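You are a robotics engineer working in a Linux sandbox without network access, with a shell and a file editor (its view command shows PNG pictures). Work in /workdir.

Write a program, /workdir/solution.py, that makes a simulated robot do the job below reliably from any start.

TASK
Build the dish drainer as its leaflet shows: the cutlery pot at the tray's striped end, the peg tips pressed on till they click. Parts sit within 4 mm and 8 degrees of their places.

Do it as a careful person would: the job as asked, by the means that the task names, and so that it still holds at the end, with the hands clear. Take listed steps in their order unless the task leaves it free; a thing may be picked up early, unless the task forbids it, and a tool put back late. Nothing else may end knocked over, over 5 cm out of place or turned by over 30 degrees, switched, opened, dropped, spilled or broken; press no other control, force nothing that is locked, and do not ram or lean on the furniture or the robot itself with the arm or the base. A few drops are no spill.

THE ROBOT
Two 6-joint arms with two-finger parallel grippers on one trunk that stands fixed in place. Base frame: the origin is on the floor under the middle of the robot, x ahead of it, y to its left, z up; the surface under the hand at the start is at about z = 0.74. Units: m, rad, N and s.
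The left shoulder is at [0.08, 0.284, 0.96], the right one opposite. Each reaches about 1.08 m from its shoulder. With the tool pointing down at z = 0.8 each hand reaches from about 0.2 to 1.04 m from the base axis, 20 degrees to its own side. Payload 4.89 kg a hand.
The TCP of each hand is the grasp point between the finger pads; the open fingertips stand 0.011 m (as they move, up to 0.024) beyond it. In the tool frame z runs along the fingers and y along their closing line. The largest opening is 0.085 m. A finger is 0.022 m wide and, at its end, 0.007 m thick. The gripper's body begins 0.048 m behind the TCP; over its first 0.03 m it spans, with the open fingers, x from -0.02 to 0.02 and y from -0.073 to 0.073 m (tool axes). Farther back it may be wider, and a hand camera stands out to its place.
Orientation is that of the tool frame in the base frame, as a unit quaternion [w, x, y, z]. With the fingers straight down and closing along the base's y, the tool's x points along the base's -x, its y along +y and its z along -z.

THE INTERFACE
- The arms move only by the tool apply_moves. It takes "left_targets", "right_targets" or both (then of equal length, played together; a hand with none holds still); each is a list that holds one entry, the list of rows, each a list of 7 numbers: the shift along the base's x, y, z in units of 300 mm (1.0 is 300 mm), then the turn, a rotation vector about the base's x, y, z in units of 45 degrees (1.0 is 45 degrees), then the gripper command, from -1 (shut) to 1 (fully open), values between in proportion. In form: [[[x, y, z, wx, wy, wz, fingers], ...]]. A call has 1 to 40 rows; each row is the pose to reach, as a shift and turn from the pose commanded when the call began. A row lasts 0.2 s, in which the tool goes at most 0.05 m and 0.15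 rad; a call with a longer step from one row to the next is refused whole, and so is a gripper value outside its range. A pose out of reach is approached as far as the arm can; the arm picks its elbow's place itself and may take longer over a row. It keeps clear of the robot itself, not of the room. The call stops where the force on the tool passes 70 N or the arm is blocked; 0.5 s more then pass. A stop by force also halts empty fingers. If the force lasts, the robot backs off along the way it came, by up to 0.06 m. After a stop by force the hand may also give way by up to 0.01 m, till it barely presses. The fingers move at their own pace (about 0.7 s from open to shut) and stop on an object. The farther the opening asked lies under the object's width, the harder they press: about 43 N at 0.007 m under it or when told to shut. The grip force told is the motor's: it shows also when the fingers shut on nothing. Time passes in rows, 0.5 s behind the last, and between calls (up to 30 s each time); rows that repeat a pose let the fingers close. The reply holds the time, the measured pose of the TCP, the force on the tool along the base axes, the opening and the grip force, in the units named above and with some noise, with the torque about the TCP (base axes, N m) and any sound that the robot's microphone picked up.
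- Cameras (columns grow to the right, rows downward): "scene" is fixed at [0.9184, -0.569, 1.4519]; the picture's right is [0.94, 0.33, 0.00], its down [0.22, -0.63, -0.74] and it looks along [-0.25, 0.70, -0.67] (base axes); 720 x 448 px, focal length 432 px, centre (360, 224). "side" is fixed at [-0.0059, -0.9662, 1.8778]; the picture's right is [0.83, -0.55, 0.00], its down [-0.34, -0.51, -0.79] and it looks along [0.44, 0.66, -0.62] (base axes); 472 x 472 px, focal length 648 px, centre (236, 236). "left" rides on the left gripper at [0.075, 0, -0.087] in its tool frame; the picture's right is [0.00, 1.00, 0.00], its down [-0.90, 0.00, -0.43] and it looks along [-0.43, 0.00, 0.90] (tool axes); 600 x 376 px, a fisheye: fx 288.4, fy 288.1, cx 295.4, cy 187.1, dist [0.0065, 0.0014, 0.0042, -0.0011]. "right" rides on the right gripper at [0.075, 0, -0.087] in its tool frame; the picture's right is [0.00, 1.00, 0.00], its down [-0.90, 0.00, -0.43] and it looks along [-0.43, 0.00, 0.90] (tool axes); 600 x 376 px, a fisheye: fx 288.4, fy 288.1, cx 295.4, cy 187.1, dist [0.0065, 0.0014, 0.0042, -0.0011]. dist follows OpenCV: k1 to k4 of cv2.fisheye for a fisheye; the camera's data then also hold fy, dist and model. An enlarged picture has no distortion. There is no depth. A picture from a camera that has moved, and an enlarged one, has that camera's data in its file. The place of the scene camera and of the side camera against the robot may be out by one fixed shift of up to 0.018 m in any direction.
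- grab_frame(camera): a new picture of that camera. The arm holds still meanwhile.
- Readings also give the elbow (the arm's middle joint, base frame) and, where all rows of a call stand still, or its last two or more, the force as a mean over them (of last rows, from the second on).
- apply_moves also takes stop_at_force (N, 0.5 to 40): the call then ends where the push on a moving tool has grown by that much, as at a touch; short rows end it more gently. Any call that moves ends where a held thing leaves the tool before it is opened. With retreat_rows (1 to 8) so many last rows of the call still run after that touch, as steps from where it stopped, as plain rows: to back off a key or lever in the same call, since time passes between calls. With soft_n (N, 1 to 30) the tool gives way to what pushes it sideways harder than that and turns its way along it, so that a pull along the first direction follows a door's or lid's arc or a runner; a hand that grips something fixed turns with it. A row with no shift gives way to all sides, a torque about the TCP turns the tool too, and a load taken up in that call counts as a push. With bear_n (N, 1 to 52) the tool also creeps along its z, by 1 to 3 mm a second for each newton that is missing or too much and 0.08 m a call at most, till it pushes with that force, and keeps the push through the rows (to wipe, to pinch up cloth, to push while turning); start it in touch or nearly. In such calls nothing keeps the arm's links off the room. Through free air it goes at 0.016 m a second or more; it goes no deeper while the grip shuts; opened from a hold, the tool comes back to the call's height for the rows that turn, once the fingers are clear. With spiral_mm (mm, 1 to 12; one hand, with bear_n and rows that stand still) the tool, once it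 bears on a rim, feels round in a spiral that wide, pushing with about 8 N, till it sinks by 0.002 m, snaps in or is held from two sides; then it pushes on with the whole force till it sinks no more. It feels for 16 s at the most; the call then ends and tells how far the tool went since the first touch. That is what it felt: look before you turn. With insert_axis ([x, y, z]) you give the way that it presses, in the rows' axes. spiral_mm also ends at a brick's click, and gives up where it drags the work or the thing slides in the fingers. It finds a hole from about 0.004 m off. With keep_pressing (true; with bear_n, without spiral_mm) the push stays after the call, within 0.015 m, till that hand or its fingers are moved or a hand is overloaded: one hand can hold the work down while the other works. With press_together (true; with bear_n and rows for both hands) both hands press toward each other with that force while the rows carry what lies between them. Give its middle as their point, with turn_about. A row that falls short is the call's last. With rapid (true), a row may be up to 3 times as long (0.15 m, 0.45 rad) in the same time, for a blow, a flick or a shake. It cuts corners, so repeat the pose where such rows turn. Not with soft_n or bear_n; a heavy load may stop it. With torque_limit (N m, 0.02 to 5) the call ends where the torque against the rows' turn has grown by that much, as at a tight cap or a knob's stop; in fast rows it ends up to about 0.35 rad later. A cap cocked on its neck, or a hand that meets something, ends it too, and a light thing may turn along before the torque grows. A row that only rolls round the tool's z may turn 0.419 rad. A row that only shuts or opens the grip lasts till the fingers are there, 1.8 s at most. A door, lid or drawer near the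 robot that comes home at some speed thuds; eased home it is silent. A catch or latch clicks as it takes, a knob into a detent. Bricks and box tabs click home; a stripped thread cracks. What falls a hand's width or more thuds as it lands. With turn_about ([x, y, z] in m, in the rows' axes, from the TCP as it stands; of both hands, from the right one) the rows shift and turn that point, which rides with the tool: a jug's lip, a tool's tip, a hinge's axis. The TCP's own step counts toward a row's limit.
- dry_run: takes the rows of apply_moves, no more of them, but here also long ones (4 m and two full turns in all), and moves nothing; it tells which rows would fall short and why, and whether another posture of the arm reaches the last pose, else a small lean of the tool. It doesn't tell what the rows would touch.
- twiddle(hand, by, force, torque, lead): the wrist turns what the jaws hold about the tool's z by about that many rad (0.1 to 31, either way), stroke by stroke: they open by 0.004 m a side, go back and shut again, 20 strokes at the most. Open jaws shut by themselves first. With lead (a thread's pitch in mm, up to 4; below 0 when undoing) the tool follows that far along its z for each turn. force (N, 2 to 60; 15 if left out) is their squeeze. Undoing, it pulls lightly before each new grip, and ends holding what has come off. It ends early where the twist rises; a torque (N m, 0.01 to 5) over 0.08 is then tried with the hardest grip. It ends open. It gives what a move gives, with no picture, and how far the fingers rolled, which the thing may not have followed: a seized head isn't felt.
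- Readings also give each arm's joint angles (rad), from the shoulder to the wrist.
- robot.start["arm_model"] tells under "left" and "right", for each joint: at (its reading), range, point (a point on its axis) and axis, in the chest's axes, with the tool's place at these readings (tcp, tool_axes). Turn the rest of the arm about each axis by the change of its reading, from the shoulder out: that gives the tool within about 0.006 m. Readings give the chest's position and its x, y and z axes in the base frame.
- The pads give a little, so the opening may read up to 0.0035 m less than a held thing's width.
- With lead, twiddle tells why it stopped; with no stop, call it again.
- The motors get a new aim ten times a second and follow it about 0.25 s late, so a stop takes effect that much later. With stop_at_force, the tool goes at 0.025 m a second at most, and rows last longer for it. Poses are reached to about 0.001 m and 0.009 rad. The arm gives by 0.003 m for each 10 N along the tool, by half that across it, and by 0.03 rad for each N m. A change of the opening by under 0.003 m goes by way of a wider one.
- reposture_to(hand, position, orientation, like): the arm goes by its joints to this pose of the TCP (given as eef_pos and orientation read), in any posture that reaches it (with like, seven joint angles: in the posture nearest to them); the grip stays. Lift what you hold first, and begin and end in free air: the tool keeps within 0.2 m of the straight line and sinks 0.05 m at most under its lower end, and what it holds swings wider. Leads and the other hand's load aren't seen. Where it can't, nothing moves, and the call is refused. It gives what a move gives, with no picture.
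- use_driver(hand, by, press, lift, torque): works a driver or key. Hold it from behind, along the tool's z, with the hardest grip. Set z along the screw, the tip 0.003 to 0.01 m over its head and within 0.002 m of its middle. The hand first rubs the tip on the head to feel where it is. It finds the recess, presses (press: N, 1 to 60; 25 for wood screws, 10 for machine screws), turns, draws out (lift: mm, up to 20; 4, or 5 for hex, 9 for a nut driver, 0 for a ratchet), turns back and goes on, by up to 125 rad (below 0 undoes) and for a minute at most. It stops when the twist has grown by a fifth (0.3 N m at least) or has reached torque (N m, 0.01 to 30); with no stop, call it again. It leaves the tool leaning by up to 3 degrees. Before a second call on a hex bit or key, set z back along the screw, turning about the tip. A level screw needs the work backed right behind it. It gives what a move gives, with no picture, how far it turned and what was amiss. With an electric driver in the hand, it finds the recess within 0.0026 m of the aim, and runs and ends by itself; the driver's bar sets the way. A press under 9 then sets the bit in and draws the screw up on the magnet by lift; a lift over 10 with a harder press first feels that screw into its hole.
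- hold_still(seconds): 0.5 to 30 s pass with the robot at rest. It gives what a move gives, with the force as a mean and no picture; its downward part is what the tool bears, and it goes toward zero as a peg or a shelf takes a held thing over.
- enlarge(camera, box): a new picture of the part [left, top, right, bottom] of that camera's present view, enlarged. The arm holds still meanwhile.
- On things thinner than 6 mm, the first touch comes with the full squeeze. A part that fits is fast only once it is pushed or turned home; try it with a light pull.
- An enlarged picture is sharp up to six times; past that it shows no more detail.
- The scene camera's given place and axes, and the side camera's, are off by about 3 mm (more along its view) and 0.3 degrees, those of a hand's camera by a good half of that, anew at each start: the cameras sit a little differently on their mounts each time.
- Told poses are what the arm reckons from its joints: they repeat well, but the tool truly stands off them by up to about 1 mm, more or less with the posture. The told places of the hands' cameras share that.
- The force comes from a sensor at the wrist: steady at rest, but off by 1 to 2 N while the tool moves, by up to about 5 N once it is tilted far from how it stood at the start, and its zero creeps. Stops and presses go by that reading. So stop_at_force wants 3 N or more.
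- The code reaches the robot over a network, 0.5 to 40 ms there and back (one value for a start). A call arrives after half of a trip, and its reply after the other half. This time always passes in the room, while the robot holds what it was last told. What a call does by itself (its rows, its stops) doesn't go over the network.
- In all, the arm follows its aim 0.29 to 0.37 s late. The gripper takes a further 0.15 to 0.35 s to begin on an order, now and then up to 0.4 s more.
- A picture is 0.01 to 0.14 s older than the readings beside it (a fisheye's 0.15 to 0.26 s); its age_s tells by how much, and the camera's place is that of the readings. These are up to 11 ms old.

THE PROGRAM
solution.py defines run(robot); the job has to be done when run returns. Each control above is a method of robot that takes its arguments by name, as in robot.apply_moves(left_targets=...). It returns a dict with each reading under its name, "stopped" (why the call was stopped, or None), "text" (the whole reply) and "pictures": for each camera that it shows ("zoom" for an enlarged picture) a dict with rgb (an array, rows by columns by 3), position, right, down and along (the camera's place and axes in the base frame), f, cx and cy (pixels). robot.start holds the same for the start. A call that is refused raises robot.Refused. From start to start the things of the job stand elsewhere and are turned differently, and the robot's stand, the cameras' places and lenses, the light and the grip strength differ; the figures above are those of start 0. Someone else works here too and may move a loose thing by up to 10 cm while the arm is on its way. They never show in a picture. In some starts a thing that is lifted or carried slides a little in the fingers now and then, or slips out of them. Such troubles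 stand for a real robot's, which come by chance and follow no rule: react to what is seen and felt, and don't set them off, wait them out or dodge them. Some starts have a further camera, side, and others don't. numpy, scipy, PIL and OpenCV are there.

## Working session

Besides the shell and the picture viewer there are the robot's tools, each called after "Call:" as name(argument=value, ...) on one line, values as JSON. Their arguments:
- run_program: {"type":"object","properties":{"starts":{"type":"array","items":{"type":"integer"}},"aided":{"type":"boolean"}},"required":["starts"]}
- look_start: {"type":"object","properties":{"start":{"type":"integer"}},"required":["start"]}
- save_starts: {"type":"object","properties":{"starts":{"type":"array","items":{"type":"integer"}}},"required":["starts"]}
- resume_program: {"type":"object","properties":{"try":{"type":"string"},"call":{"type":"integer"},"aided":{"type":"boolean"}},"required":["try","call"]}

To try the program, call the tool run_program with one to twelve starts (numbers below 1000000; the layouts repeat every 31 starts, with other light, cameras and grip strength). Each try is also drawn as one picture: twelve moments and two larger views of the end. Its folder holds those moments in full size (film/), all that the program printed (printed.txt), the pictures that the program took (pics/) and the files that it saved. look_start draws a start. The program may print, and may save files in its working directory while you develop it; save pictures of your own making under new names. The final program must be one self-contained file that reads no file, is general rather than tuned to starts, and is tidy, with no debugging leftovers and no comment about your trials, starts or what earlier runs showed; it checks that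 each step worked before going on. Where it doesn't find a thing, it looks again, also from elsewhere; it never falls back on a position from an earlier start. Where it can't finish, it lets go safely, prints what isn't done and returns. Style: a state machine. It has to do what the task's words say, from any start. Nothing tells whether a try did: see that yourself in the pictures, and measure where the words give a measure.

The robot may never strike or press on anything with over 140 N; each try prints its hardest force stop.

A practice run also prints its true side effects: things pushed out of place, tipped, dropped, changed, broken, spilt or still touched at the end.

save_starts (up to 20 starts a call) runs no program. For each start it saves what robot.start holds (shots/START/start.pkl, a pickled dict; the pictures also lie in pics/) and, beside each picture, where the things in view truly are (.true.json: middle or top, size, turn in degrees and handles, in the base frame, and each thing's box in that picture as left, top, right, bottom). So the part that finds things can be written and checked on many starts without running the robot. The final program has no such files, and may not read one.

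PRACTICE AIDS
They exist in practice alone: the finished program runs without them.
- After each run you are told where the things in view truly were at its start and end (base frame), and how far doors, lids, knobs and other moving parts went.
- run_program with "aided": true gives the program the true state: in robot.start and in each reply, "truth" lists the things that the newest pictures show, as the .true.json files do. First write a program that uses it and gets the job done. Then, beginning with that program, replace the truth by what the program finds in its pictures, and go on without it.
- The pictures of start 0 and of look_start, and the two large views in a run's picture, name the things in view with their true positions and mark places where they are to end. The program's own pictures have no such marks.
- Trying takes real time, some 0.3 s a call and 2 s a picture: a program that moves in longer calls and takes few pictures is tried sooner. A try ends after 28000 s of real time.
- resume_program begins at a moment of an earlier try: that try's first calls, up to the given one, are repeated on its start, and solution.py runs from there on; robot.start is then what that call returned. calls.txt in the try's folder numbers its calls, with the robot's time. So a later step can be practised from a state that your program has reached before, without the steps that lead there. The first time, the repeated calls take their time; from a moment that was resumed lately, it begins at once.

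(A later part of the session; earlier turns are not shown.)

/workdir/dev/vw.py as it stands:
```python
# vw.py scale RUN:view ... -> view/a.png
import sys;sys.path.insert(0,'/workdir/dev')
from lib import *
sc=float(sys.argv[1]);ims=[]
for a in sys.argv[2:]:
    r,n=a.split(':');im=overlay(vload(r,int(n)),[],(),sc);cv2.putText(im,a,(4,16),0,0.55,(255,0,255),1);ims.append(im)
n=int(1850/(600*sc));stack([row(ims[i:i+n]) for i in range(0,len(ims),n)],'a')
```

Call:
run_program(starts=[1,2,4,5,10,15,17,20,21,22,24,26], aided=true)

```text
start 1: the program ran to its end; ended at 651 s after 312 calls; force stops 0; side effects: none; picture: runs/015_start1/film.png
truly, at the start (base frame, m): enamel drainer tray middle [0.551, 0.164, 0.747], turned 6.0 degrees; notched bearer middle [0.591, 0.47, 0.754], turned 73.0 degrees; drilled rail middle [0.623, 0.309, 0.753], turned -1.0 degrees; notched bearer middle [0.65, 0.572, 0.754], turned 67.0 degrees; drilled rail middle [0.727, 0.378, 0.753], turned -10.0 degrees; short peg middle [0.502, -0.108, 0.784], turned -90.0 degrees; short peg middle [0.502, -0.156, 0.784], turned -90.0 degrees; short peg middle [0.552, -0.108, 0.784], turned -90.0 degrees; short peg middle [0.552, -0.156, 0.784], turned -90.0 degrees; short peg middle [0.602, -0.108, 0.784], turned -90.0 degrees; short peg middle [0.602, -0.156, 0.784], turned -90.0 degrees; long peg middle [0.652, -0.108, 0.806], turned -90.0 degrees; long peg middle [0.652, -0.156, 0.806], turned -90.0 degrees; cutlery pot middle [0.816, -0.211, 0.782], turned -91.0 degrees; pot divider middle [0.707, -0.132, 0.793], turned -90.0 degrees; peg tip middle [0.638, -0.236, 0.749], turned 94.0 degrees
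truly, at the end (base frame, m): enamel drainer tray middle [0.551, 0.164, 0.747], turned 6.0 degrees; notched bearer middle [0.446, 0.153, 0.758], turned 6.0 degrees; drilled rail middle [0.556, 0.113, 0.769], turned 6.0 degrees; notched bearer middle [0.655, 0.174, 0.758], turned 6.0 degrees; drilled rail middle [0.546, 0.213, 0.769], turned 6.0 degrees; short peg middle [0.502, -0.108, 0.784], turned -90.0 degrees; short peg middle [0.502, -0.156, 0.784], turned -90.0 degrees; short peg middle [0.552, -0.108, 0.784], turned -90.0 degrees; short peg middle [0.552, -0.156, 0.784], turned -90.0 degrees; short peg middle [0.602, -0.108, 0.784], turned -90.0 degrees; short peg middle [0.602, -0.156, 0.784], turned -90.0 degrees; long peg middle [0.601, 0.118, 0.828], turned -75.0 degrees; long peg middle [0.591, 0.217, 0.828], turned -60.0 degrees; cutlery pot middle [0.627, 0.171, 0.824], turned 6.0 degrees; pot divider middle [0.642, 0.173, 0.837], turned 5.0 degrees; peg tip middle [0.591, 0.217, 0.889], turned 140.0 degrees
FORCED tip 3
FORCED divider 10
FORCED divider 14
Not done, still to be fitted: short peg, short peg
seated 10 calls 312 1178s {'grab': 69, 'appl': 503, 'enla': 79}

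start 2: the program ran to its end; ended at 981 s after 446 calls; force stops 0; side effects: none; picture: runs/015_start2/film.png
truly, at the start (base frame, m): enamel drainer tray middle [0.791, 0.058, 0.747], turned -92.0 degrees; notched bearer middle [0.536, 0.103, 0.754], turned 152.0 degrees; drilled rail middle [0.753, 0.271, 0.753], turned 9.0 degrees; notched bearer middle [0.671, 0.491, 0.754], turned -118.0 degrees; drilled rail middle [0.714, 0.381, 0.753], turned -5.0 degrees; short peg middle [0.652, -0.158, 0.784], turned -90.0 degrees; short peg middle [0.652, -0.206, 0.784], turned -90.0 degrees; short peg middle [0.702, -0.158, 0.784], turned -90.0 degrees; short peg middle [0.702, -0.206, 0.784], turned -90.0 degrees; short peg middle [0.752, -0.158, 0.784], turned -90.0 degrees; short peg middle [0.752, -0.206, 0.784], turned -90.0 degrees; long peg middle [0.802, -0.158, 0.806], turned -90.0 degrees; long peg middle [0.802, -0.206, 0.806], turned -90.0 degrees; cutlery pot middle [0.777, -0.321, 0.782], turned -19.0 degrees; pot divider middle [0.857, -0.182, 0.793], turned -90.0 degrees; peg tip middle [0.586, -0.165, 0.749], turned -43.0 degrees
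truly, at the end (base frame, m): enamel drainer tray middle [0.616, 0.047, 0.747], turned -90.0 degrees; notched bearer middle [0.617, 0.152, 0.758], turned 90.0 degrees; drilled rail middle [0.566, 0.047, 0.769], turned -91.0 degrees; notched bearer middle [0.615, -0.058, 0.758], turned 89.0 degrees; drilled rail middle [0.666, 0.046, 0.769], turned -91.0 degrees; short peg middle [0.652, -0.158, 0.784], turned -90.0 degrees; short peg middle [0.652, -0.206, 0.784], turned -90.0 degrees; short peg middle [0.702, -0.158, 0.784], turned -90.0 degrees; short peg middle [0.702, -0.206, 0.784], turned -90.0 degrees; short peg middle [0.752, -0.158, 0.784], turned -90.0 degrees; short peg middle [0.752, -0.206, 0.784], turned -90.0 degrees; long peg middle [0.565, 0.001, 0.828], turned -76.0 degrees; long peg middle [0.665, 0.001, 0.828], turned -60.0 degrees; cutlery pot middle [0.614, -0.03, 0.824], turned -90.0 degrees; pot divider middle [0.857, -0.182, 0.793], turned -90.0 degrees; peg tip middle [0.61, -0.039, 0.798], turned 9.0 degrees
FORCED tip 6
FORCED tip 13
confirm: the tip does not show.
Not done, still to be fitted: tip, tip, divider, s
seated 7 calls 446 1867s {'grab': 82, 'appl': 664, 'enla': 134}

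start 4: the program ran to its end; ended at 848 s after 393 calls; force stops 0; side effects: none; picture: runs/015_start4/film.png
truly, at the start (base frame, m): enamel drainer tray middle [0.652, 0.106, 0.747], turned -105.0 degrees; notched bearer middle [0.743, 0.448, 0.754], turned -64.0 degrees; drilled rail middle [0.722, 0.305, 0.753], turned 0.0 degrees; notched bearer middle [0.692, 0.57, 0.754], turned -107.0 degrees; drilled rail middle [0.568, 0.352, 0.753], turned 179.0 degrees; short peg middle [0.602, -0.108, 0.784], turned -90.0 degrees; short peg middle [0.602, -0.156, 0.784], turned -90.0 degrees; short peg middle [0.652, -0.108, 0.784], turned -90.0 degrees; short peg middle [0.652, -0.156, 0.784], turned -90.0 degrees; short peg middle [0.702, -0.108, 0.784], turned -90.0 degrees; short peg middle [0.702, -0.156, 0.784], turned -90.0 degrees; long peg middle [0.752, -0.108, 0.806], turned -90.0 degrees; long peg middle [0.752, -0.156, 0.806], turned -90.0 degrees; cutlery pot middle [0.803, -0.252, 0.782], turned -161.0 degrees; pot divider middle [0.807, -0.132, 0.793], turned -90.0 degrees; peg tip middle [0.52, -0.118, 0.749], turned 1.0 degrees
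truly, at the end (base frame, m): enamel drainer tray middle [0.553, 0.097, 0.747], turned -104.0 degrees; notched bearer middle [0.579, 0.199, 0.758], turned -104.0 degrees; drilled rail middle [0.602, 0.085, 0.769], turned -104.0 degrees; notched bearer middle [0.527, -0.004, 0.758], turned 76.0 degrees; drilled rail middle [0.505, 0.11, 0.769], turned -104.0 degrees; short peg middle [0.602, -0.108, 0.784], turned -90.0 degrees; short peg middle [0.602, -0.156, 0.784], turned -90.0 degrees; short peg middle [0.652, -0.108, 0.784], turned -90.0 degrees; short peg middle [0.652, -0.156, 0.784], turned -90.0 degrees; short peg middle [0.702, -0.108, 0.784], turned -90.0 degrees; short peg middle [0.702, -0.156, 0.784], turned -90.0 degrees; long peg middle [0.493, 0.066, 0.828], turned -75.0 degrees; long peg middle [0.591, 0.041, 0.828], turned -75.0 degrees; cutlery pot middle [0.534, 0.024, 0.824], turned -104.0 degrees; pot divider middle [0.807, -0.132, 0.793], turned -90.0 degrees; peg tip middle [0.501, -0.027, 0.753], turned 2.0 degrees
FORCED tip 9
confirm: the tip does not show.
Not done, still to be fitted: tip, tip, divider, s
seated 7 calls 393 1723s {'grab': 66, 'appl': 559, 'enla': 110}

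start 5: the program ran to its end; ended at 899 s after 397 calls; force stops 0; side effects: none; picture: runs/015_start5/film.png
truly, at the start (base frame, m): enamel drainer tray middle [0.863, -0.01, 0.747], turned -10.0 degrees; notched bearer middle [0.61, 0.34, 0.754], turned 78.0 degrees; drilled rail middle [0.859, 0.256, 0.753], turned -5.0 degrees; notched bearer middle [0.945, 0.494, 0.754], turned -102.0 degrees; drilled rail middle [0.635, 0.173, 0.753], turned -6.0 degrees; short peg middle [0.752, -0.158, 0.784], turned -90.0 degrees; short peg middle [0.752, -0.206, 0.784], turned -90.0 degrees; short peg middle [0.802, -0.158, 0.784], turned -90.0 degrees; short peg middle [0.802, -0.206, 0.784], turned -90.0 degrees; short peg middle [0.852, -0.158, 0.784], turned -90.0 degrees; short peg middle [0.852, -0.206, 0.784], turned -90.0 degrees; long peg middle [0.902, -0.158, 0.806], turned -90.0 degrees; long peg middle [0.902, -0.206, 0.806], turned -90.0 degrees; cutlery pot middle [0.936, -0.344, 0.782], turned -95.0 degrees; pot divider middle [0.957, -0.182, 0.793], turned -90.0 degrees; peg tip middle [0.704, -0.254, 0.749], turned 61.0 degrees
truly, at the end (base frame, m): enamel drainer tray middle [0.684, 0.02, 0.747], turned -10.0 degrees; notched bearer middle [0.582, 0.039, 0.758], turned -10.0 degrees; drilled rail middle [0.694, 0.07, 0.769], turned -10.0 degrees; notched bearer middle [0.789, 0.003, 0.758], turned 170.0 degrees; drilled rail middle [0.677, -0.028, 0.769], turned -10.0 degrees; short peg middle [0.752, -0.158, 0.784], turned -90.0 degrees; short peg middle [0.752, -0.206, 0.784], turned -90.0 degrees; short peg middle [0.802, -0.158, 0.784], turned -90.0 degrees; short peg middle [0.802, -0.206, 0.784], turned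 -90.0 degrees; short peg middle [0.852, -0.158, 0.784], turned -90.0 degrees; short peg middle [0.852, -0.206, 0.784], turned -90.0 degrees; long peg middle [0.721, -0.037, 0.828], turned -91.0 degrees; long peg middle [0.738, 0.062, 0.828], turned -60.0 degrees; cutlery pot middle [0.76, 0.008, 0.824], turned -10.0 degrees; pot divider middle [0.939, -0.08, 0.742], turned 130.0 degrees; peg tip middle [0.738, 0.062, 0.889], turned -48.0 degrees
solution.py:1505: UserWarning: Gimbal lock detected. Setting third angle to zero since it is not possible to uniquely determine all angles.
  state = state()
approach: the rail is not where it should be.
check: the bearer sits askew.
FORCED tip 3
FORCED tip 4
FORCED tip 7
FORCED divider 16
FORCED divider 17
seated 9 calls 397 1695s {'grab': 84, 'appl': 602, 'enla': 88}

start 10: the program ran to its end; ended at 1079 s after 495 calls; force stops 0; side effects: none; picture: runs/015_start10/film.png
truly, at the start (base frame, m): enamel drainer tray middle [0.884, 0.05, 0.747], turned -96.0 degrees; notched bearer middle [0.952, 0.415, 0.754], turned -90.0 degrees; drilled rail middle [0.706, 0.255, 0.753], turned -3.0 degrees; notched bearer middle [0.681, 0.491, 0.754], turned -122.0 degrees; drilled rail middle [0.868, 0.34, 0.753], turned 3.0 degrees; short peg middle [0.752, -0.158, 0.784], turned -90.0 degrees; short peg middle [0.752, -0.206, 0.784], turned -90.0 degrees; short peg middle [0.802, -0.158, 0.784], turned -90.0 degrees; short peg middle [0.802, -0.206, 0.784], turned -90.0 degrees; short peg middle [0.852, -0.158, 0.784], turned -90.0 degrees; short peg middle [0.852, -0.206, 0.784], turned -90.0 degrees; long peg middle [0.902, -0.158, 0.806], turned -90.0 degrees; long peg middle [0.902, -0.206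, 0.806], turned -90.0 degrees; cutlery pot middle [0.842, -0.33, 0.782], turned -1.0 degrees; pot divider middle [0.957, -0.182, 0.793], turned -90.0 degrees; peg tip middle [0.652, -0.236, 0.749], turned -26.0 degrees
truly, at the end (base frame, m): enamel drainer tray middle [0.625, 0.03, 0.747], turned -95.0 degrees; notched bearer middle [0.616, -0.074, 0.758], turned 85.0 degrees; drilled rail middle [0.576, 0.035, 0.769], turned -95.0 degrees; notched bearer middle [0.636, 0.135, 0.758], turned 85.0 degrees; drilled rail middle [0.676, 0.026, 0.769], turned -95.0 degrees; short peg middle [0.752, -0.158, 0.784], turned -90.0 degrees; short peg middle [0.752, -0.206, 0.784], turned -90.0 degrees; short peg middle [0.802, -0.158, 0.784], turned -90.0 degrees; short peg middle [0.802, -0.206, 0.784], turned -90.0 degrees; short peg middle [0.852, -0.158, 0.784], turned -90.0 degrees; short peg middle [0.852, -0.206, 0.784], turned -90.0 degrees; long peg middle [0.572, -0.01, 0.828], turned -74.0 degrees; long peg middle [0.672, -0.02, 0.828], turned -60.0 degrees; cutlery pot middle [0.619, -0.045, 0.824], turned -96.0 degrees; pot divider middle [0.776, 0.026, 0.765], turned 177.0 degrees; peg tip middle [0.572, -0.01, 0.889], turned 5.0 degrees
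FORCED tip 3
FORCED divider 11
confirm: the divider does not show.
Not done, still to be fitted: divider, short peg, 
seated 9 calls 495 1826s {'grab': 84, 'appl': 737, 'enla': 133}

start 15: the program ran to its end; ended at 836 s after 405 calls; force stops 0; side effects: none; picture: runs/015_start15/film.png
truly, at the start (base frame, m): enamel drainer tray middle [0.785, 0.051, 0.747], turned -96.0 degrees; notched bearer middle [0.557, 0.223, 0.754], turned 74.0 degrees; drilled rail middle [0.538, 0.022, 0.753], turned -135.0 degrees; notched bearer middle [0.762, 0.471, 0.754], turned -66.0 degrees; drilled rail middle [0.658, 0.359, 0.753], turned -9.0 degrees; short peg middle [0.652, -0.158, 0.784], turned -90.0 degrees; short peg middle [0.652, -0.206, 0.784], turned -90.0 degrees; short peg middle [0.702, -0.158, 0.784], turned -90.0 degrees; short peg middle [0.702, -0.206, 0.784], turned -90.0 degrees; short peg middle [0.752, -0.158, 0.784], turned -90.0 degrees; short peg middle [0.752, -0.206, 0.784], turned -90.0 degrees; long peg middle [0.802, -0.158, 0.806], turned -90.0 degrees; long peg middle [0.802, -0.206, 0.806], turned -90.0 degrees; cutlery pot middle [0.807, -0.309, 0.782], turned 73.0 degrees; pot divider middle [0.857, -0.182, 0.793], turned -90.0 degrees; peg tip middle [0.581, -0.176, 0.749], turned 57.0 degrees
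truly, at the end (base frame, m): enamel drainer tray middle [0.611, 0.05, 0.747], turned -94.0 degrees; notched bearer middle [0.618, 0.154, 0.758], turned 86.0 degrees; drilled rail middle [0.562, 0.052, 0.769], turned -94.0 degrees; notched bearer middle [0.605, -0.055, 0.758], turned -94.0 degrees; drilled rail middle [0.661, 0.047, 0.769], turned -94.0 degrees; short peg middle [0.652, -0.158, 0.784], turned -90.0 degrees; short peg middle [0.652, -0.206, 0.784], turned -90.0 degrees; short peg middle [0.702, -0.158, 0.784], turned -90.0 degrees; short peg middle [0.702, -0.206, 0.784], turned -90.0 degrees; short peg middle [0.752, -0.158, 0.784], turned -90.0 degrees; short peg middle [0.752, -0.206, 0.784], turned -90.0 degrees; long peg middle [0.56, 0.007, 0.828], turned -76.0 degrees; long peg middle [0.659, 0.002, 0.828], turned -60.0 degrees; cutlery pot middle [0.607, -0.026, 0.824], turned -93.0 degrees; pot divider middle [0.606, -0.042, 0.837], turned -93.0 degrees; peg tip middle [0.56, 0.007, 0.889], turned 98.0 degrees
FORCED tip 3
FORCED tip 4
FORCED divider 4
FORCED divider 3
Not done, still to be fitted: short peg, short peg
seated 10 calls 405 1543s {'grab': 80, 'appl': 623, 'enla': 100}

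start 17: the program ran to its end; ended at 648 s after 308 calls; force stops 0; side effects: none; picture: runs/015_start17/film.png
truly, at the start (base frame, m): enamel drainer tray middle [0.881, 0.032, 0.747], turned -143.0 degrees; notched bearer middle [0.749, 0.439, 0.754], turned 106.0 degrees; drilled rail middle [0.871, 0.238, 0.753], turned 0.0 degrees; notched bearer middle [0.762, 0.521, 0.754], turned 84.0 degrees; drilled rail middle [0.797, 0.328, 0.753], turned 173.0 degrees; short peg middle [0.752, -0.158, 0.784], turned -90.0 degrees; short peg middle [0.752, -0.206, 0.784], turned -90.0 degrees; short peg middle [0.802, -0.158, 0.784], turned -90.0 degrees; short peg middle [0.802, -0.206, 0.784], turned -90.0 degrees; short peg middle [0.852, -0.158, 0.784], turned -90.0 degrees; short peg middle [0.852, -0.206, 0.784], turned -90.0 degrees; long peg middle [0.902, -0.158, 0.806], turned -90.0 degrees; long peg middle [0.902, -0.206, 0.806], turned -90.0 degrees; cutlery pot middle [0.93, -0.319, 0.782], turned 1.0 degrees; pot divider middle [0.957, -0.182, 0.793], turned -90.0 degrees; peg tip middle [0.621, -0.104, 0.749], turned -58.0 degrees
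truly, at the end (base frame, m): enamel drainer tray middle [0.741, 0.031, 0.747], turned -144.0 degrees; notched bearer middle [0.826, 0.092, 0.758], turned -144.0 degrees; drilled rail middle [0.771, -0.01, 0.769], turned -144.0 degrees; notched bearer middle [0.657, -0.032, 0.758], turned 37.0 degrees; drilled rail middle [0.712, 0.07, 0.769], turned -144.0 degrees; short peg middle [0.752, -0.158, 0.784], turned -90.0 degrees; short peg middle [0.752, -0.206, 0.784], turned -90.0 degrees; short peg middle [0.802, -0.158, 0.784], turned -90.0 degrees; short peg middle [0.802, -0.206, 0.784], turned -90.0 degrees; short peg middle [0.852, -0.158, 0.784], turned -90.0 degrees; short peg middle [0.852, -0.206, 0.784], turned -90.0 degrees; long peg middle [0.675, 0.043, 0.828], turned -74.0 degrees; long peg middle [0.735, -0.036, 0.828], turned -75.0 degrees; cutlery pot middle [0.681, -0.015, 0.824], turned -143.0 degrees; pot divider middle [0.653, -0.168, 0.742], turned 103.0 degrees; peg tip middle [0.675, 0.043, 0.889], turned -72.0 degrees
FORCED tip 5
FORCED divider 17
FORCED divider 9
te()
  File "solution.py", line 2000, in g
    p =
seated 9 calls 308 1169s {'grab': 65, 'appl': 480, 'enla': 75}

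start 20: the program ran to its end; ended at 891 s after 386 calls; force stops 0; side effects: none; picture: runs/015_start20/film.png
truly, at the start (base frame, m): enamel drainer tray middle [0.681, 0.031, 0.747], turned -169.0 degrees; notched bearer middle [0.5, 0.536, 0.754], turned -76.0 degrees; drilled rail middle [0.504, 0.273, 0.753], turned 3.0 degrees; notched bearer middle [0.695, 0.42, 0.754], turned -101.0 degrees; drilled rail middle [0.563, 0.199, 0.753], turned -177.0 degrees; short peg middle [0.552, -0.158, 0.784], turned -90.0 degrees; short peg middle [0.552, -0.206, 0.784], turned -90.0 degrees; short peg middle [0.602, -0.158, 0.784], turned -90.0 degrees; short peg middle [0.602, -0.206, 0.784], turned -90.0 degrees; short peg middle [0.652, -0.158, 0.784], turned -90.0 degrees; short peg middle [0.652, -0.206, 0.784], turned -90.0 degrees; long peg middle [0.702, -0.158, 0.806], turned -90.0 degrees; long peg middle [0.702, -0.206, 0.806], turned -90.0 degrees; cutlery pot middle [0.759, -0.303, 0.782], turned 60.0 degrees; pot divider middle [0.757, -0.182, 0.793], turned -90.0 degrees; peg tip middle [0.478, -0.252, 0.749], turned -2.0 degrees
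truly, at the end (base frame, m): enamel drainer tray middle [0.622, 0.012, 0.747], turned -169.0 degrees; notched bearer middle [0.725, 0.031, 0.758], turned -169.0 degrees; drilled rail middle [0.632, -0.038, 0.769], turned -169.0 degrees; notched bearer middle [0.519, -0.009, 0.758], turned -169.0 degrees; drilled rail middle [0.613, 0.06, 0.769], turned -169.0 degrees; short peg middle [0.552, -0.158, 0.784], turned -90.0 degrees; short peg middle [0.552, -0.206, 0.784], turned -90.0 degrees; short peg middle [0.602, -0.158, 0.784], turned -90.0 degrees; short peg middle [0.602, -0.206, 0.784], turned -90.0 degrees; short peg middle [0.652, -0.158, 0.784], turned -90.0 degrees; short peg middle [0.652, -0.206, 0.784], turned -90.0 degrees; long peg middle [0.569, 0.051, 0.828], turned -75.0 degrees; long peg middle [0.587, -0.047, 0.828], turned -59.0 degrees; cutlery pot middle [0.549, -0.003, 0.824], turned -169.0 degrees; pot divider middle [0.671, -0.056, 0.766], turned 101.0 degrees; peg tip middle [0.569, 0.051, 0.889], turned 60.0 degrees
FORCED tip 4
FORCED tip 9
FORCED tip 3
FORCED divider 17
choose: no hand can get at the divider.
Not done, still to be fitted: short peg, short peg
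seated 9 calls 386 1688s {'grab': 75, 'appl': 594, 'enla': 89}

start 21: the program ran to its end; ended at 913 s after 434 calls; force stops 0; side effects: none; picture: runs/015_start21/film.png
truly, at the start (base frame, m): enamel drainer tray middle [0.793, 0.064, 0.747], turned -82.0 degrees; notched bearer middle [0.865, 0.375, 0.754], turned 74.0 degrees; drilled rail middle [0.781, 0.273, 0.753], turned -1.0 degrees; notched bearer middle [0.555, 0.354, 0.754], turned -2.0 degrees; drilled rail middle [0.574, 0.091, 0.753], turned -87.0 degrees; short peg middle [0.652, -0.158, 0.784], turned -90.0 degrees; short peg middle [0.652, -0.206, 0.784], turned -90.0 degrees; short peg middle [0.702, -0.158, 0.784], turned -90.0 degrees; short peg middle [0.702, -0.206, 0.784], turned -90.0 degrees; short peg middle [0.752, -0.158, 0.784], turned -90.0 degrees; short peg middle [0.752, -0.206, 0.784], turned -90.0 degrees; long peg middle [0.802, -0.158, 0.806], turned -90.0 degrees; long peg middle [0.802, -0.206, 0.806], turned -90.0 degrees; cutlery pot middle [0.977, -0.349, 0.782], turned -97.0 degrees; pot divider middle [0.857, -0.182, 0.793], turned -90.0 degrees; peg tip middle [0.726, -0.337, 0.749], turned -81.0 degrees
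truly, at the end (base frame, m): enamel drainer tray middle [0.617, 0.057, 0.747], turned -81.0 degrees; notched bearer middle [0.634, -0.047, 0.758], turned 99.0 degrees; drilled rail middle [0.666, 0.064, 0.769], turned -81.0 degrees; notched bearer middle [0.6, 0.16, 0.758], turned -81.0 degrees; drilled rail middle [0.568, 0.048, 0.769], turned -81.0 degrees; short peg middle [0.652, -0.158, 0.784], turned -90.0 degrees; short peg middle [0.652, -0.206, 0.784], turned -90.0 degrees; short peg middle [0.702, -0.158, 0.784], turned -90.0 degrees; short peg middle [0.702, -0.206, 0.784], turned -90.0 degrees; short peg middle [0.752, -0.158, 0.784], turned -90.0 degrees; short peg middle [0.752, -0.206, 0.784], turned -90.0 degrees; long peg middle [0.575, 0.004, 0.828], turned -74.0 degrees; long peg middle [0.673, 0.02, 0.828], turned -61.0 degrees; cutlery pot middle [0.629, -0.019, 0.824], turned -81.0 degrees; pot divider middle [0.857, -0.182, 0.793], turned -90.0 degrees; peg tip middle [0.726, -0.337, 0.749], turned -81.0 degrees
FORCED tip 3
confirm: the tip does not show.
Not done, still to be fitted: tip, tip, divider, s
seated 7 calls 434 1840s {'grab': 78, 'appl': 638, 'enla': 137}

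start 22: the program ran to its end; ended at 811 s after 360 calls; force stops 0; side effects: none; picture: runs/015_start22/film.png
truly, at the start (base frame, m): enamel drainer tray middle [0.811, 0.051, 0.747], turned -88.0 degrees; notched bearer middle [0.902, 0.314, 0.754], turned 96.0 degrees; drilled rail middle [0.767, 0.243, 0.753], turned 2.0 degrees; notched bearer middle [0.798, 0.481, 0.754], turned -92.0 degrees; drilled rail middle [0.623, 0.319, 0.753], turned 179.0 degrees; short peg middle [0.652, -0.158, 0.784], turned -90.0 degrees; short peg middle [0.652, -0.206, 0.784], turned -90.0 degrees; short peg middle [0.702, -0.158, 0.784], turned -90.0 degrees; short peg middle [0.702, -0.206, 0.784], turned -90.0 degrees; short peg middle [0.752, -0.158, 0.784], turned -90.0 degrees; short peg middle [0.752, -0.206, 0.784], turned -90.0 degrees; long peg middle [0.802, -0.158, 0.806], turned -90.0 degrees; long peg middle [0.802, -0.206, 0.806], turned -90.0 degrees; cutlery pot middle [0.821, -0.302, 0.782], turned -100.0 degrees; pot divider middle [0.857, -0.182, 0.793], turned -90.0 degrees; peg tip middle [0.622, -0.292, 0.749], turned 174.0 degrees
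truly, at the end (base frame, m): enamel drainer tray middle [0.611, 0.042, 0.747], turned -87.0 degrees; notched bearer middle [0.606, 0.146, 0.758], turned 93.0 degrees; drilled rail middle [0.661, 0.044, 0.769], turned -87.0 degrees; notched bearer middle [0.616, -0.064, 0.758], turned -87.0 degrees; drilled rail middle [0.561, 0.039, 0.769], turned -87.0 degrees; short peg middle [0.655, -0.161, 0.784], turned -102.0 degrees; short peg middle [0.652, -0.206, 0.784], turned -90.0 degrees; short peg middle [0.702, -0.158, 0.784], turned -90.0 degrees; short peg middle [0.702, -0.206, 0.784], turned -90.0 degrees; short peg middle [0.752, -0.158, 0.784], turned -90.0 degrees; short peg middle [0.752, -0.206, 0.784], turned -90.0 degrees; long peg middle [0.563, -0.005, 0.828], turned -75.0 degrees; long peg middle [0.663, -0.001, 0.828], turned -60.0 degrees; cutlery pot middle [0.614, -0.033, 0.824], turned -88.0 degrees; pot divider middle [0.628, -0.124, 0.762], turned 100.0 degrees; peg tip middle [0.563, -0.005, 0.889], turned -159.0 degrees
FORCED tip 7
FORCED divider 12
choose: no hand can get at the divider.
Not done, still to be fitted: short peg, short peg
seated 9 calls 360 1406s {'grab': 69, 'appl': 577, 'enla': 80}

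start 24: the program ran to its end; ended at 1209 s after 548 calls; force stops 0; side effects: none; picture: runs/015_start24/film.png
truly, at the start (base frame, m): enamel drainer tray middle [0.658, 0.111, 0.747], turned -169.0 degrees; notched bearer middle [0.787, 0.461, 0.754], turned -93.0 degrees; drilled rail middle [0.677, 0.299, 0.753], turned -2.0 degrees; notched bearer middle [0.728, 0.555, 0.754], turned -90.0 degrees; drilled rail middle [0.779, 0.376, 0.753], turned -5.0 degrees; short peg middle [0.602, -0.108, 0.784], turned -90.0 degrees; short peg middle [0.602, -0.156, 0.784], turned -90.0 degrees; short peg middle [0.652, -0.108, 0.784], turned -90.0 degrees; short peg middle [0.652, -0.156, 0.784], turned -90.0 degrees; short peg middle [0.702, -0.108, 0.784], turned -90.0 degrees; short peg middle [0.702, -0.156, 0.784], turned -90.0 degrees; long peg middle [0.752, -0.108, 0.806], turned -90.0 degrees; long peg middle [0.752, -0.156, 0.806], turned -90.0 degrees; cutlery pot middle [0.748, -0.263, 0.782], turned -107.0 degrees; pot divider middle [0.807, -0.132, 0.793], turned -90.0 degrees; peg tip middle [0.537, -0.185, 0.749], turned -120.0 degrees
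truly, at the end (base frame, m): enamel drainer tray middle [0.598, 0.041, 0.747], turned -168.0 degrees; notched bearer middle [0.701, 0.062, 0.758], turned -168.0 degrees; drilled rail middle [0.588, 0.09, 0.769], turned -169.0 degrees; notched bearer middle [0.495, 0.019, 0.758], turned -168.0 degrees; drilled rail middle [0.608, -0.009, 0.769], turned -168.0 degrees; short peg middle [0.602, -0.108, 0.784], turned -90.0 degrees; short peg middle [0.602, -0.156, 0.784], turned -90.0 degrees; short peg middle [0.652, -0.108, 0.784], turned -90.0 degrees; short peg middle [0.652, -0.156, 0.784], turned -90.0 degrees; short peg middle [0.702, -0.108, 0.784], turned -90.0 degrees; short peg middle [0.702, -0.156, 0.784], turned -90.0 degrees; long peg middle [0.544, 0.08, 0.828], turned -75.0 degrees; long peg middle [0.563, -0.016, 0.829], turned -74.0 degrees; cutlery pot middle [0.524, 0.025, 0.824], turned -168.0 degrees; pot divider middle [0.569, -0.027, 0.837], turned -152.0 degrees; peg tip middle [0.562, -0.014, 0.889], turned -105.0 degrees
solution.py:1505: UserWarning: Gimbal lock detected. Setting third angle to zero since it is not possible to uniquely determine all angles.
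  state = state()
FORCED tip 6
FORCED divider 17
confirm: the divider does not show.
Not done, still to be fitted: divider, short peg, 
seated 9 calls 548 2188s {'grab': 88, 'appl': 842, 'enla': 152}

start 26: the program ran to its end; ended at 788 s after 422 calls; force stops 0; side effects: none; picture: runs/015_start26/film.png
truly, at the start (base frame, m): enamel drainer tray middle [0.843, 0.039, 0.747], turned -98.0 degrees; notched bearer middle [0.69, 0.527, 0.754], turned -65.0 degrees; drilled rail middle [0.78, 0.24, 0.753], turned 4.0 degrees; notched bearer middle [0.729, 0.408, 0.754], turned -80.0 degrees; drilled rail middle [0.671, 0.333, 0.753], turned -8.0 degrees; short peg middle [0.702, -0.158, 0.784], turned -90.0 degrees; short peg middle [0.702, -0.206, 0.784], turned -90.0 degrees; short peg middle [0.752, -0.158, 0.784], turned -90.0 degrees; short peg middle [0.752, -0.206, 0.784], turned -90.0 degrees; short peg middle [0.802, -0.158, 0.784], turned -90.0 degrees; short peg middle [0.802, -0.206, 0.784], turned -90.0 degrees; long peg middle [0.852, -0.158, 0.806], turned -90.0 degrees; long peg middle [0.852, -0.206, 0.806], turned -90.0 degrees; cutlery pot middle [0.968, -0.316, 0.782], turned -125.0 degrees; pot divider middle [0.907, -0.182, 0.793], turned -90.0 degrees; peg tip middle [0.589, -0.209, 0.749], turned 138.0 degrees
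truly, at the end (base frame, m): enamel drainer tray middle [0.605, 0.04, 0.747], turned -97.0 degrees; notched bearer middle [0.593, -0.064, 0.758], turned -97.0 degrees; drilled rail middle [0.655, 0.034, 0.769], turned -97.0 degrees; notched bearer middle [0.618, 0.144, 0.758], turned -97.0 degrees; drilled rail middle [0.556, 0.045, 0.769], turned -97.0 degrees; short peg middle [0.702, -0.158, 0.784], turned -90.0 degrees; short peg middle [0.702, -0.206, 0.784], turned -90.0 degrees; short peg middle [0.752, -0.158, 0.784], turned -90.0 degrees; short peg middle [0.752, -0.206, 0.784], turned -90.0 degrees; short peg middle [0.802, -0.158, 0.784], turned -90.0 degrees; short peg middle [0.802, -0.206, 0.784], turned -90.0 degrees; long peg middle [0.55, 0.0, 0.828], turned -75.0 degrees; long peg middle [0.649, -0.011, 0.828], turned -60.0 degrees; cutlery pot middle [0.596, -0.036, 0.824], turned -96.0 degrees; pot divider middle [0.907, -0.182, 0.793], turned -90.0 degrees; peg tip middle [0.456, 0.098, 0.749], turned -88.0 degrees
FORCED tip 6
insert: the tip stopped +10 mm from its seat.
insert: the tip stopped +11 mm from its seat.
Not done, still to be fitted: tip, tip, divider, s
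seated 7 calls 422 1352s {'grab': 78, 'appl': 652, 'enla': 100}
```

```bash
cd /workdir; tail -3 runs/015_start5/log.txt | cut -c1-150; for s in 2 4 21 26 10 20 22 24 5 17; do echo "== $s"; n=$(grep -n "FORCED" runs/015_start$s/log.txt | tail -1 | cut -d: -f1); sed -n "$n,\$p" runs/015_start$s/log.txt | grep -E "find#|confirm#.*share (0\.[6-9]|1)|plan " | head -5 | cut -c1-140; done
```

```text
                                                                                                                                  ~~~~~~~~~~~~~~^~~~~~
TypeError: unsupported operand type(s) for *: 'NoneType' and 'int'

== 2
   find#10 v82 tip 11 [ 689.9 -103.9  757.8] r[   0.8    0.  -114.7] 22.8s
   find#11 v106 tip 39 [659.9 -78.2 787.7] r[  4.9  -0.2 -61.8] 15.4s
   find#12 v127 tip 7 [623.9 -82.2 754.8] r[-103.1   88.9   -3.5] 6.8s
   find#13 v148 tip 30 [ 549.4 -323.9  740.1] r[107.4  12.9  -4.4] 8.5s
   find#14 v178 tip 5 [ 604.4 -102.   755.8] r[91.1 87.8  4.6] 3.2s
== 4
   find#9 v70 tip 7 [609.6  12.  831.2] r[-40.5  63.7 136.5] 10.8s
   find#10 v88 tip 24 [507.8 -23.4 751.9] r[179.5  87.1  -0.4] 37.1s
   confirm#54 v91 tip starts 6 share 0.63 n123 [501.6 -24.2 744.8] r[-80.3  17.9   3.3]
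   confirm#58 v103 tip starts 1 share 0.69 n44 [ 671.6 -299.3  748.4] r[-166.3   25.9  -90.9]
   find#11 v112 tip 12 [581.7  60.6 783.4] r[ -5.4  42.5 101.9] 13.4s
== 21
   find#9 v77 tip 18 [662.2 -82.9 755.7] r[104.   88.6   0.8] 18.4s
   find#10 v101 tip 44 [669.5 -59.3 786.6] r[  8.3   0.1 -62.4] 39.6s
   find#11 v125 tip 9 [638.7 -74.  749.1] r[ 7.4  0.6 68.4] 7.6s
   find#12 v152 tip 35 [ 727.5 -338.8  739.6] r[117.1  11.6  -3.9] 19.5s
   confirm#77 v155 tip starts 3 share 0.90 n56 [ 728.6 -339.4  739.8] r[128.2  13.1  -0.7]
== 26
   find#10 v78 tip 25 [ 417.8 -113.   751.1] r[124.2 -35.8  89.9] 21.9s
   confirm#54 v81 tip starts 7 share 0.82 n232 [ 434.  -102.5  749.8] r[-157.6   88.8  -11.5]
   plan tip left cost 9.6 grip [ 0.  0. 10.] tilt 30 set_aside 14.4s goal [ 458.  -140.   744.5] r[-90.   0.   0.]
   plan tip right cost 0.1 grip [ 0.  0. 10.] tilt 0 carry 0.1s goal [551.    0.8 881.4] r[0. 0. 0.]
   plan tip right cost 0.1 grip [ 0.  0. 10.] tilt 0 carry 0.1s goal [551.2   1.3 881.2] r[0. 0. 0.]
== 10
   find#11 v100 divider 9 [620.1  26.2 742.8] r[174.9   3.3  89.8] 8.4s
   find#12 v124 divider 6 [1080.1 -553.8  758.2] r[-101.    -5.7  -31. ] 13.8s
   find#13 v145 divider 7 [529.   -6.5 778.9] r[-112.4   80.8  162.9] 3.6s
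   find#14 v169 divider 5 [1117.8 -554.4  832.1] r[-122.6  -17.8   -1.7] 14.3s
   find#15 v190 divider 9 [784.1 -22.8 764.7] r[-169.2  -72.8   80.7] 2.9s
== 20
   find#12 v119 divider 7 [621.7 -66.4 770. ] r[-81.5  56.2 -92.6] 3.4s
   confirm#80 v122 divider starts 3 share 0.97 n354 [623.4 -65.3 766.6] r[-79.   58.3 -89.8]
   find#13 v125 divider 11 [719.5 -47.4 766.8] r[-78.8  57.5  90.6] 14.0s
   confirm#83 v128 divider starts 7 share 0.86 n444 [623.3 -65.4 768. ] r[-79.3  58.1 -90.2]
   find#14 v131 divider 13 [719.2 -47.6 766.8] r[100.9 -57.6 -90.2] 4.1s
== 22
   find#11 v110 divider 24 [ 675.5 -115.6  761.2] r[-79.6 -13.   88.3] 15.7s
   confirm#77 v113 divider starts 12 share 0.84 n366 [ 675.9 -115.3  760.5] r[-79.6 -16.1  87.6]
   find#12 v116 divider 20 [ 675.7 -115.7  761. ] r[-79.6 -15.2  88.8] 15.6s
   confirm#80 v119 divider starts 13 share 0.83 n332 [ 675.3 -115.2  761.3] r[-79.4 -14.7  88.8]
   find#13 v122 divider 24 [ 675.4 -115.3  761.1] r[-79.5 -13.1  88.6] 7.9s
== 24
   find#10 v109 divider 2 [541.2 -66.7 774.2] r[   5.1  -83.2 -173.2] 6.5s
   find#11 v130 divider 9 [ 929.3 -505.9  745.1] r[-97.4  -4.9 -25.6] 4.7s
   find#12 v157 divider 3 [649.4  53.1 808.6] r[ 108.9  -18.7 -133. ] 2.2s
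   find#13 v178 divider 6 [ 969.8 -545.6  736.2] r[55.6  3.8 82.7] 4.1s
   find#14 v202 divider 0 [] 3.1s
== 5
   find#14 v135 divider 17 [ 902.5 -110.5  742.9] r[130.2   0.4  90.4] 6.1s
   confirm#90 v138 divider starts 12 share 0.95 n426 [ 902.2 -111.   743.2] r[130.5  -0.6  90.2]
    p = self.plan; log("   plan %s %s cost %.1f grip %s tilt %.0f %s %.1fs goal %s" % (self.part.shape.name, p.hand.name, p.cost, p.grip.cen
== 17
   find#11 v103 divider 27 [ 700.1 -157.5  743.1] r[-76.7   0.7  89.3] 13.7s
   confirm#72 v106 divider starts 12 share 0.99 n369 [ 605.4 -179.9  742.3] r[103.4  -0.2  90.3]
    p = self.plan; log("   plan %s %s cost %.1f grip %s tilt %.0f %s %.1fs goal %s" % (self.part.shape.name, p.hand.name, p.cost, p.grip.cen
```

```bash
cd /workdir/dev; python vw.py 0.77 015_start2:81 015_start4:68 015_start21:75 015_start21:76 015_start10:98 015_start20:117 015_start22:108 015_start24:107 015_start5:134 015_start17:101 015_start4:90 015_start22:112; grep -A28 "plan tip left" ../runs/015_start26/log.txt | cut -c1-150
```

```text
   plan tip left cost 9.6 grip [ 0.  0. 10.] tilt 30 set_aside 14.4s goal [ 458.  -140.   744.5] r[-90.   0.   0.]
APPROACH tip
     c240 t503 r n21  [ 419.7 -280.  1359.8] F [ 0.2 -0.2 -0.1] w85.3 g0
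     c241 t508 l n22  [ 399.1 -126.7  810.2] F [0.5 1.3 1. ] w33.6 g0
     c242 t510 l n5  [ 398.5 -126.1  810.1] F [1.2 1.  1. ] w33.2 g0
   track#55 v83 tip(1) share 0.83 n192 d[-2.  -2.2 -1. ] t[-1.4  2.1 -0. ] -> [ 431.9 -104.7  748.4] r[-149.7   86.3   -3.6]
GRASP tip
     c245 t511 l n4  [ 405.9 -122.1  792.9] F [0.4 0.9 1.1] w33.2 g0
     c246 t514 l n8 stop_a=8 [ 418.6 -113.2  766.3] F [-0.1  1.1  1.2] w33.2 g0
     c247 t516 l n4  [ 418.7 -113.4  766.4] F [0.3 1.3 1.1] w19.5 g21
     c248 t518 l n7  [ 418.5 -113.3  795.9] F [0.4 1.  0.3] w19.5 g21
SET_ASIDE tip
     c249 t523 l n22  [ 442.  -144.9  793.3] F [1.1 2.2 3. ] w19.5 g21
     c250 t526 l n11  [ 450.3 -154.6  792.9] F [1.5 2.1 3.7] w19.5 g20
   track#56 v84 tip(1) share 0.74 n62 d[-0.2 -0.3  1.1] t[-3.   1.7  0. ] -> [ 458.1 -141.   776.1] r[-90.   -3.   -1.8]
     c252 t528 l n8  [ 449.8 -155.   779.9] F [1.2 2.4 4.4] w19.5 g21
     c253 t532 l n16 stop_a=4 [ 449.4 -154.7  760.4] F [1.8 2.  5.2] w19.5 g21 stopped in row 13 (left hand): the force on the tool changed by as much
     c254 t533 l n4  [ 449.4 -154.7  760.5] F [1.8 2.3 4.1] w33.2 g0
     c255 t535 l n6  [ 427.4 -192.6  783.7] F [2.  2.5 3.9] w33.2 g0
   track#57 v86 tip(1) share 0.68 n190 d[ 0.2  0.5 -0.1] t[ 0. -0. -0.] -> [ 458.2 -139.5  740.5] r[-90.   0.   0.]
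CHOOSE 
   plan tip right cost 0.1 grip [ 0.  0. 10.] tilt 0 carry 0.1s goal [551.    0.8 881.4] r[0. 0. 0.]
APPROACH tip
     c258 t541 l n22  [ 420.   257.4 1332.6] F [-0.2  1.  -0.5] w33.2 g0
     c259 t543 l n6  [ 420.9  279.8 1359.9] F [-0.2  0.8 -0.4] w33.2 g0
     c260 t549 r n22  [ 458.7 -139.5  815.6] F [ 0.5 -0.1  0.4] w32.8 g0
     c261 t550 r n1  [ 458.3 -140.1  815.6] F [ 0.5 -0.3  0.2] w32.8 g0
   track#58 v88 tip(1) share 0.83 n198 d[2.6 0.3 0.1] t[ 0. -0. -0.] -> [ 460.8 -139.2  740.5] r[-90.   0.   0.]
GRASP tip
```

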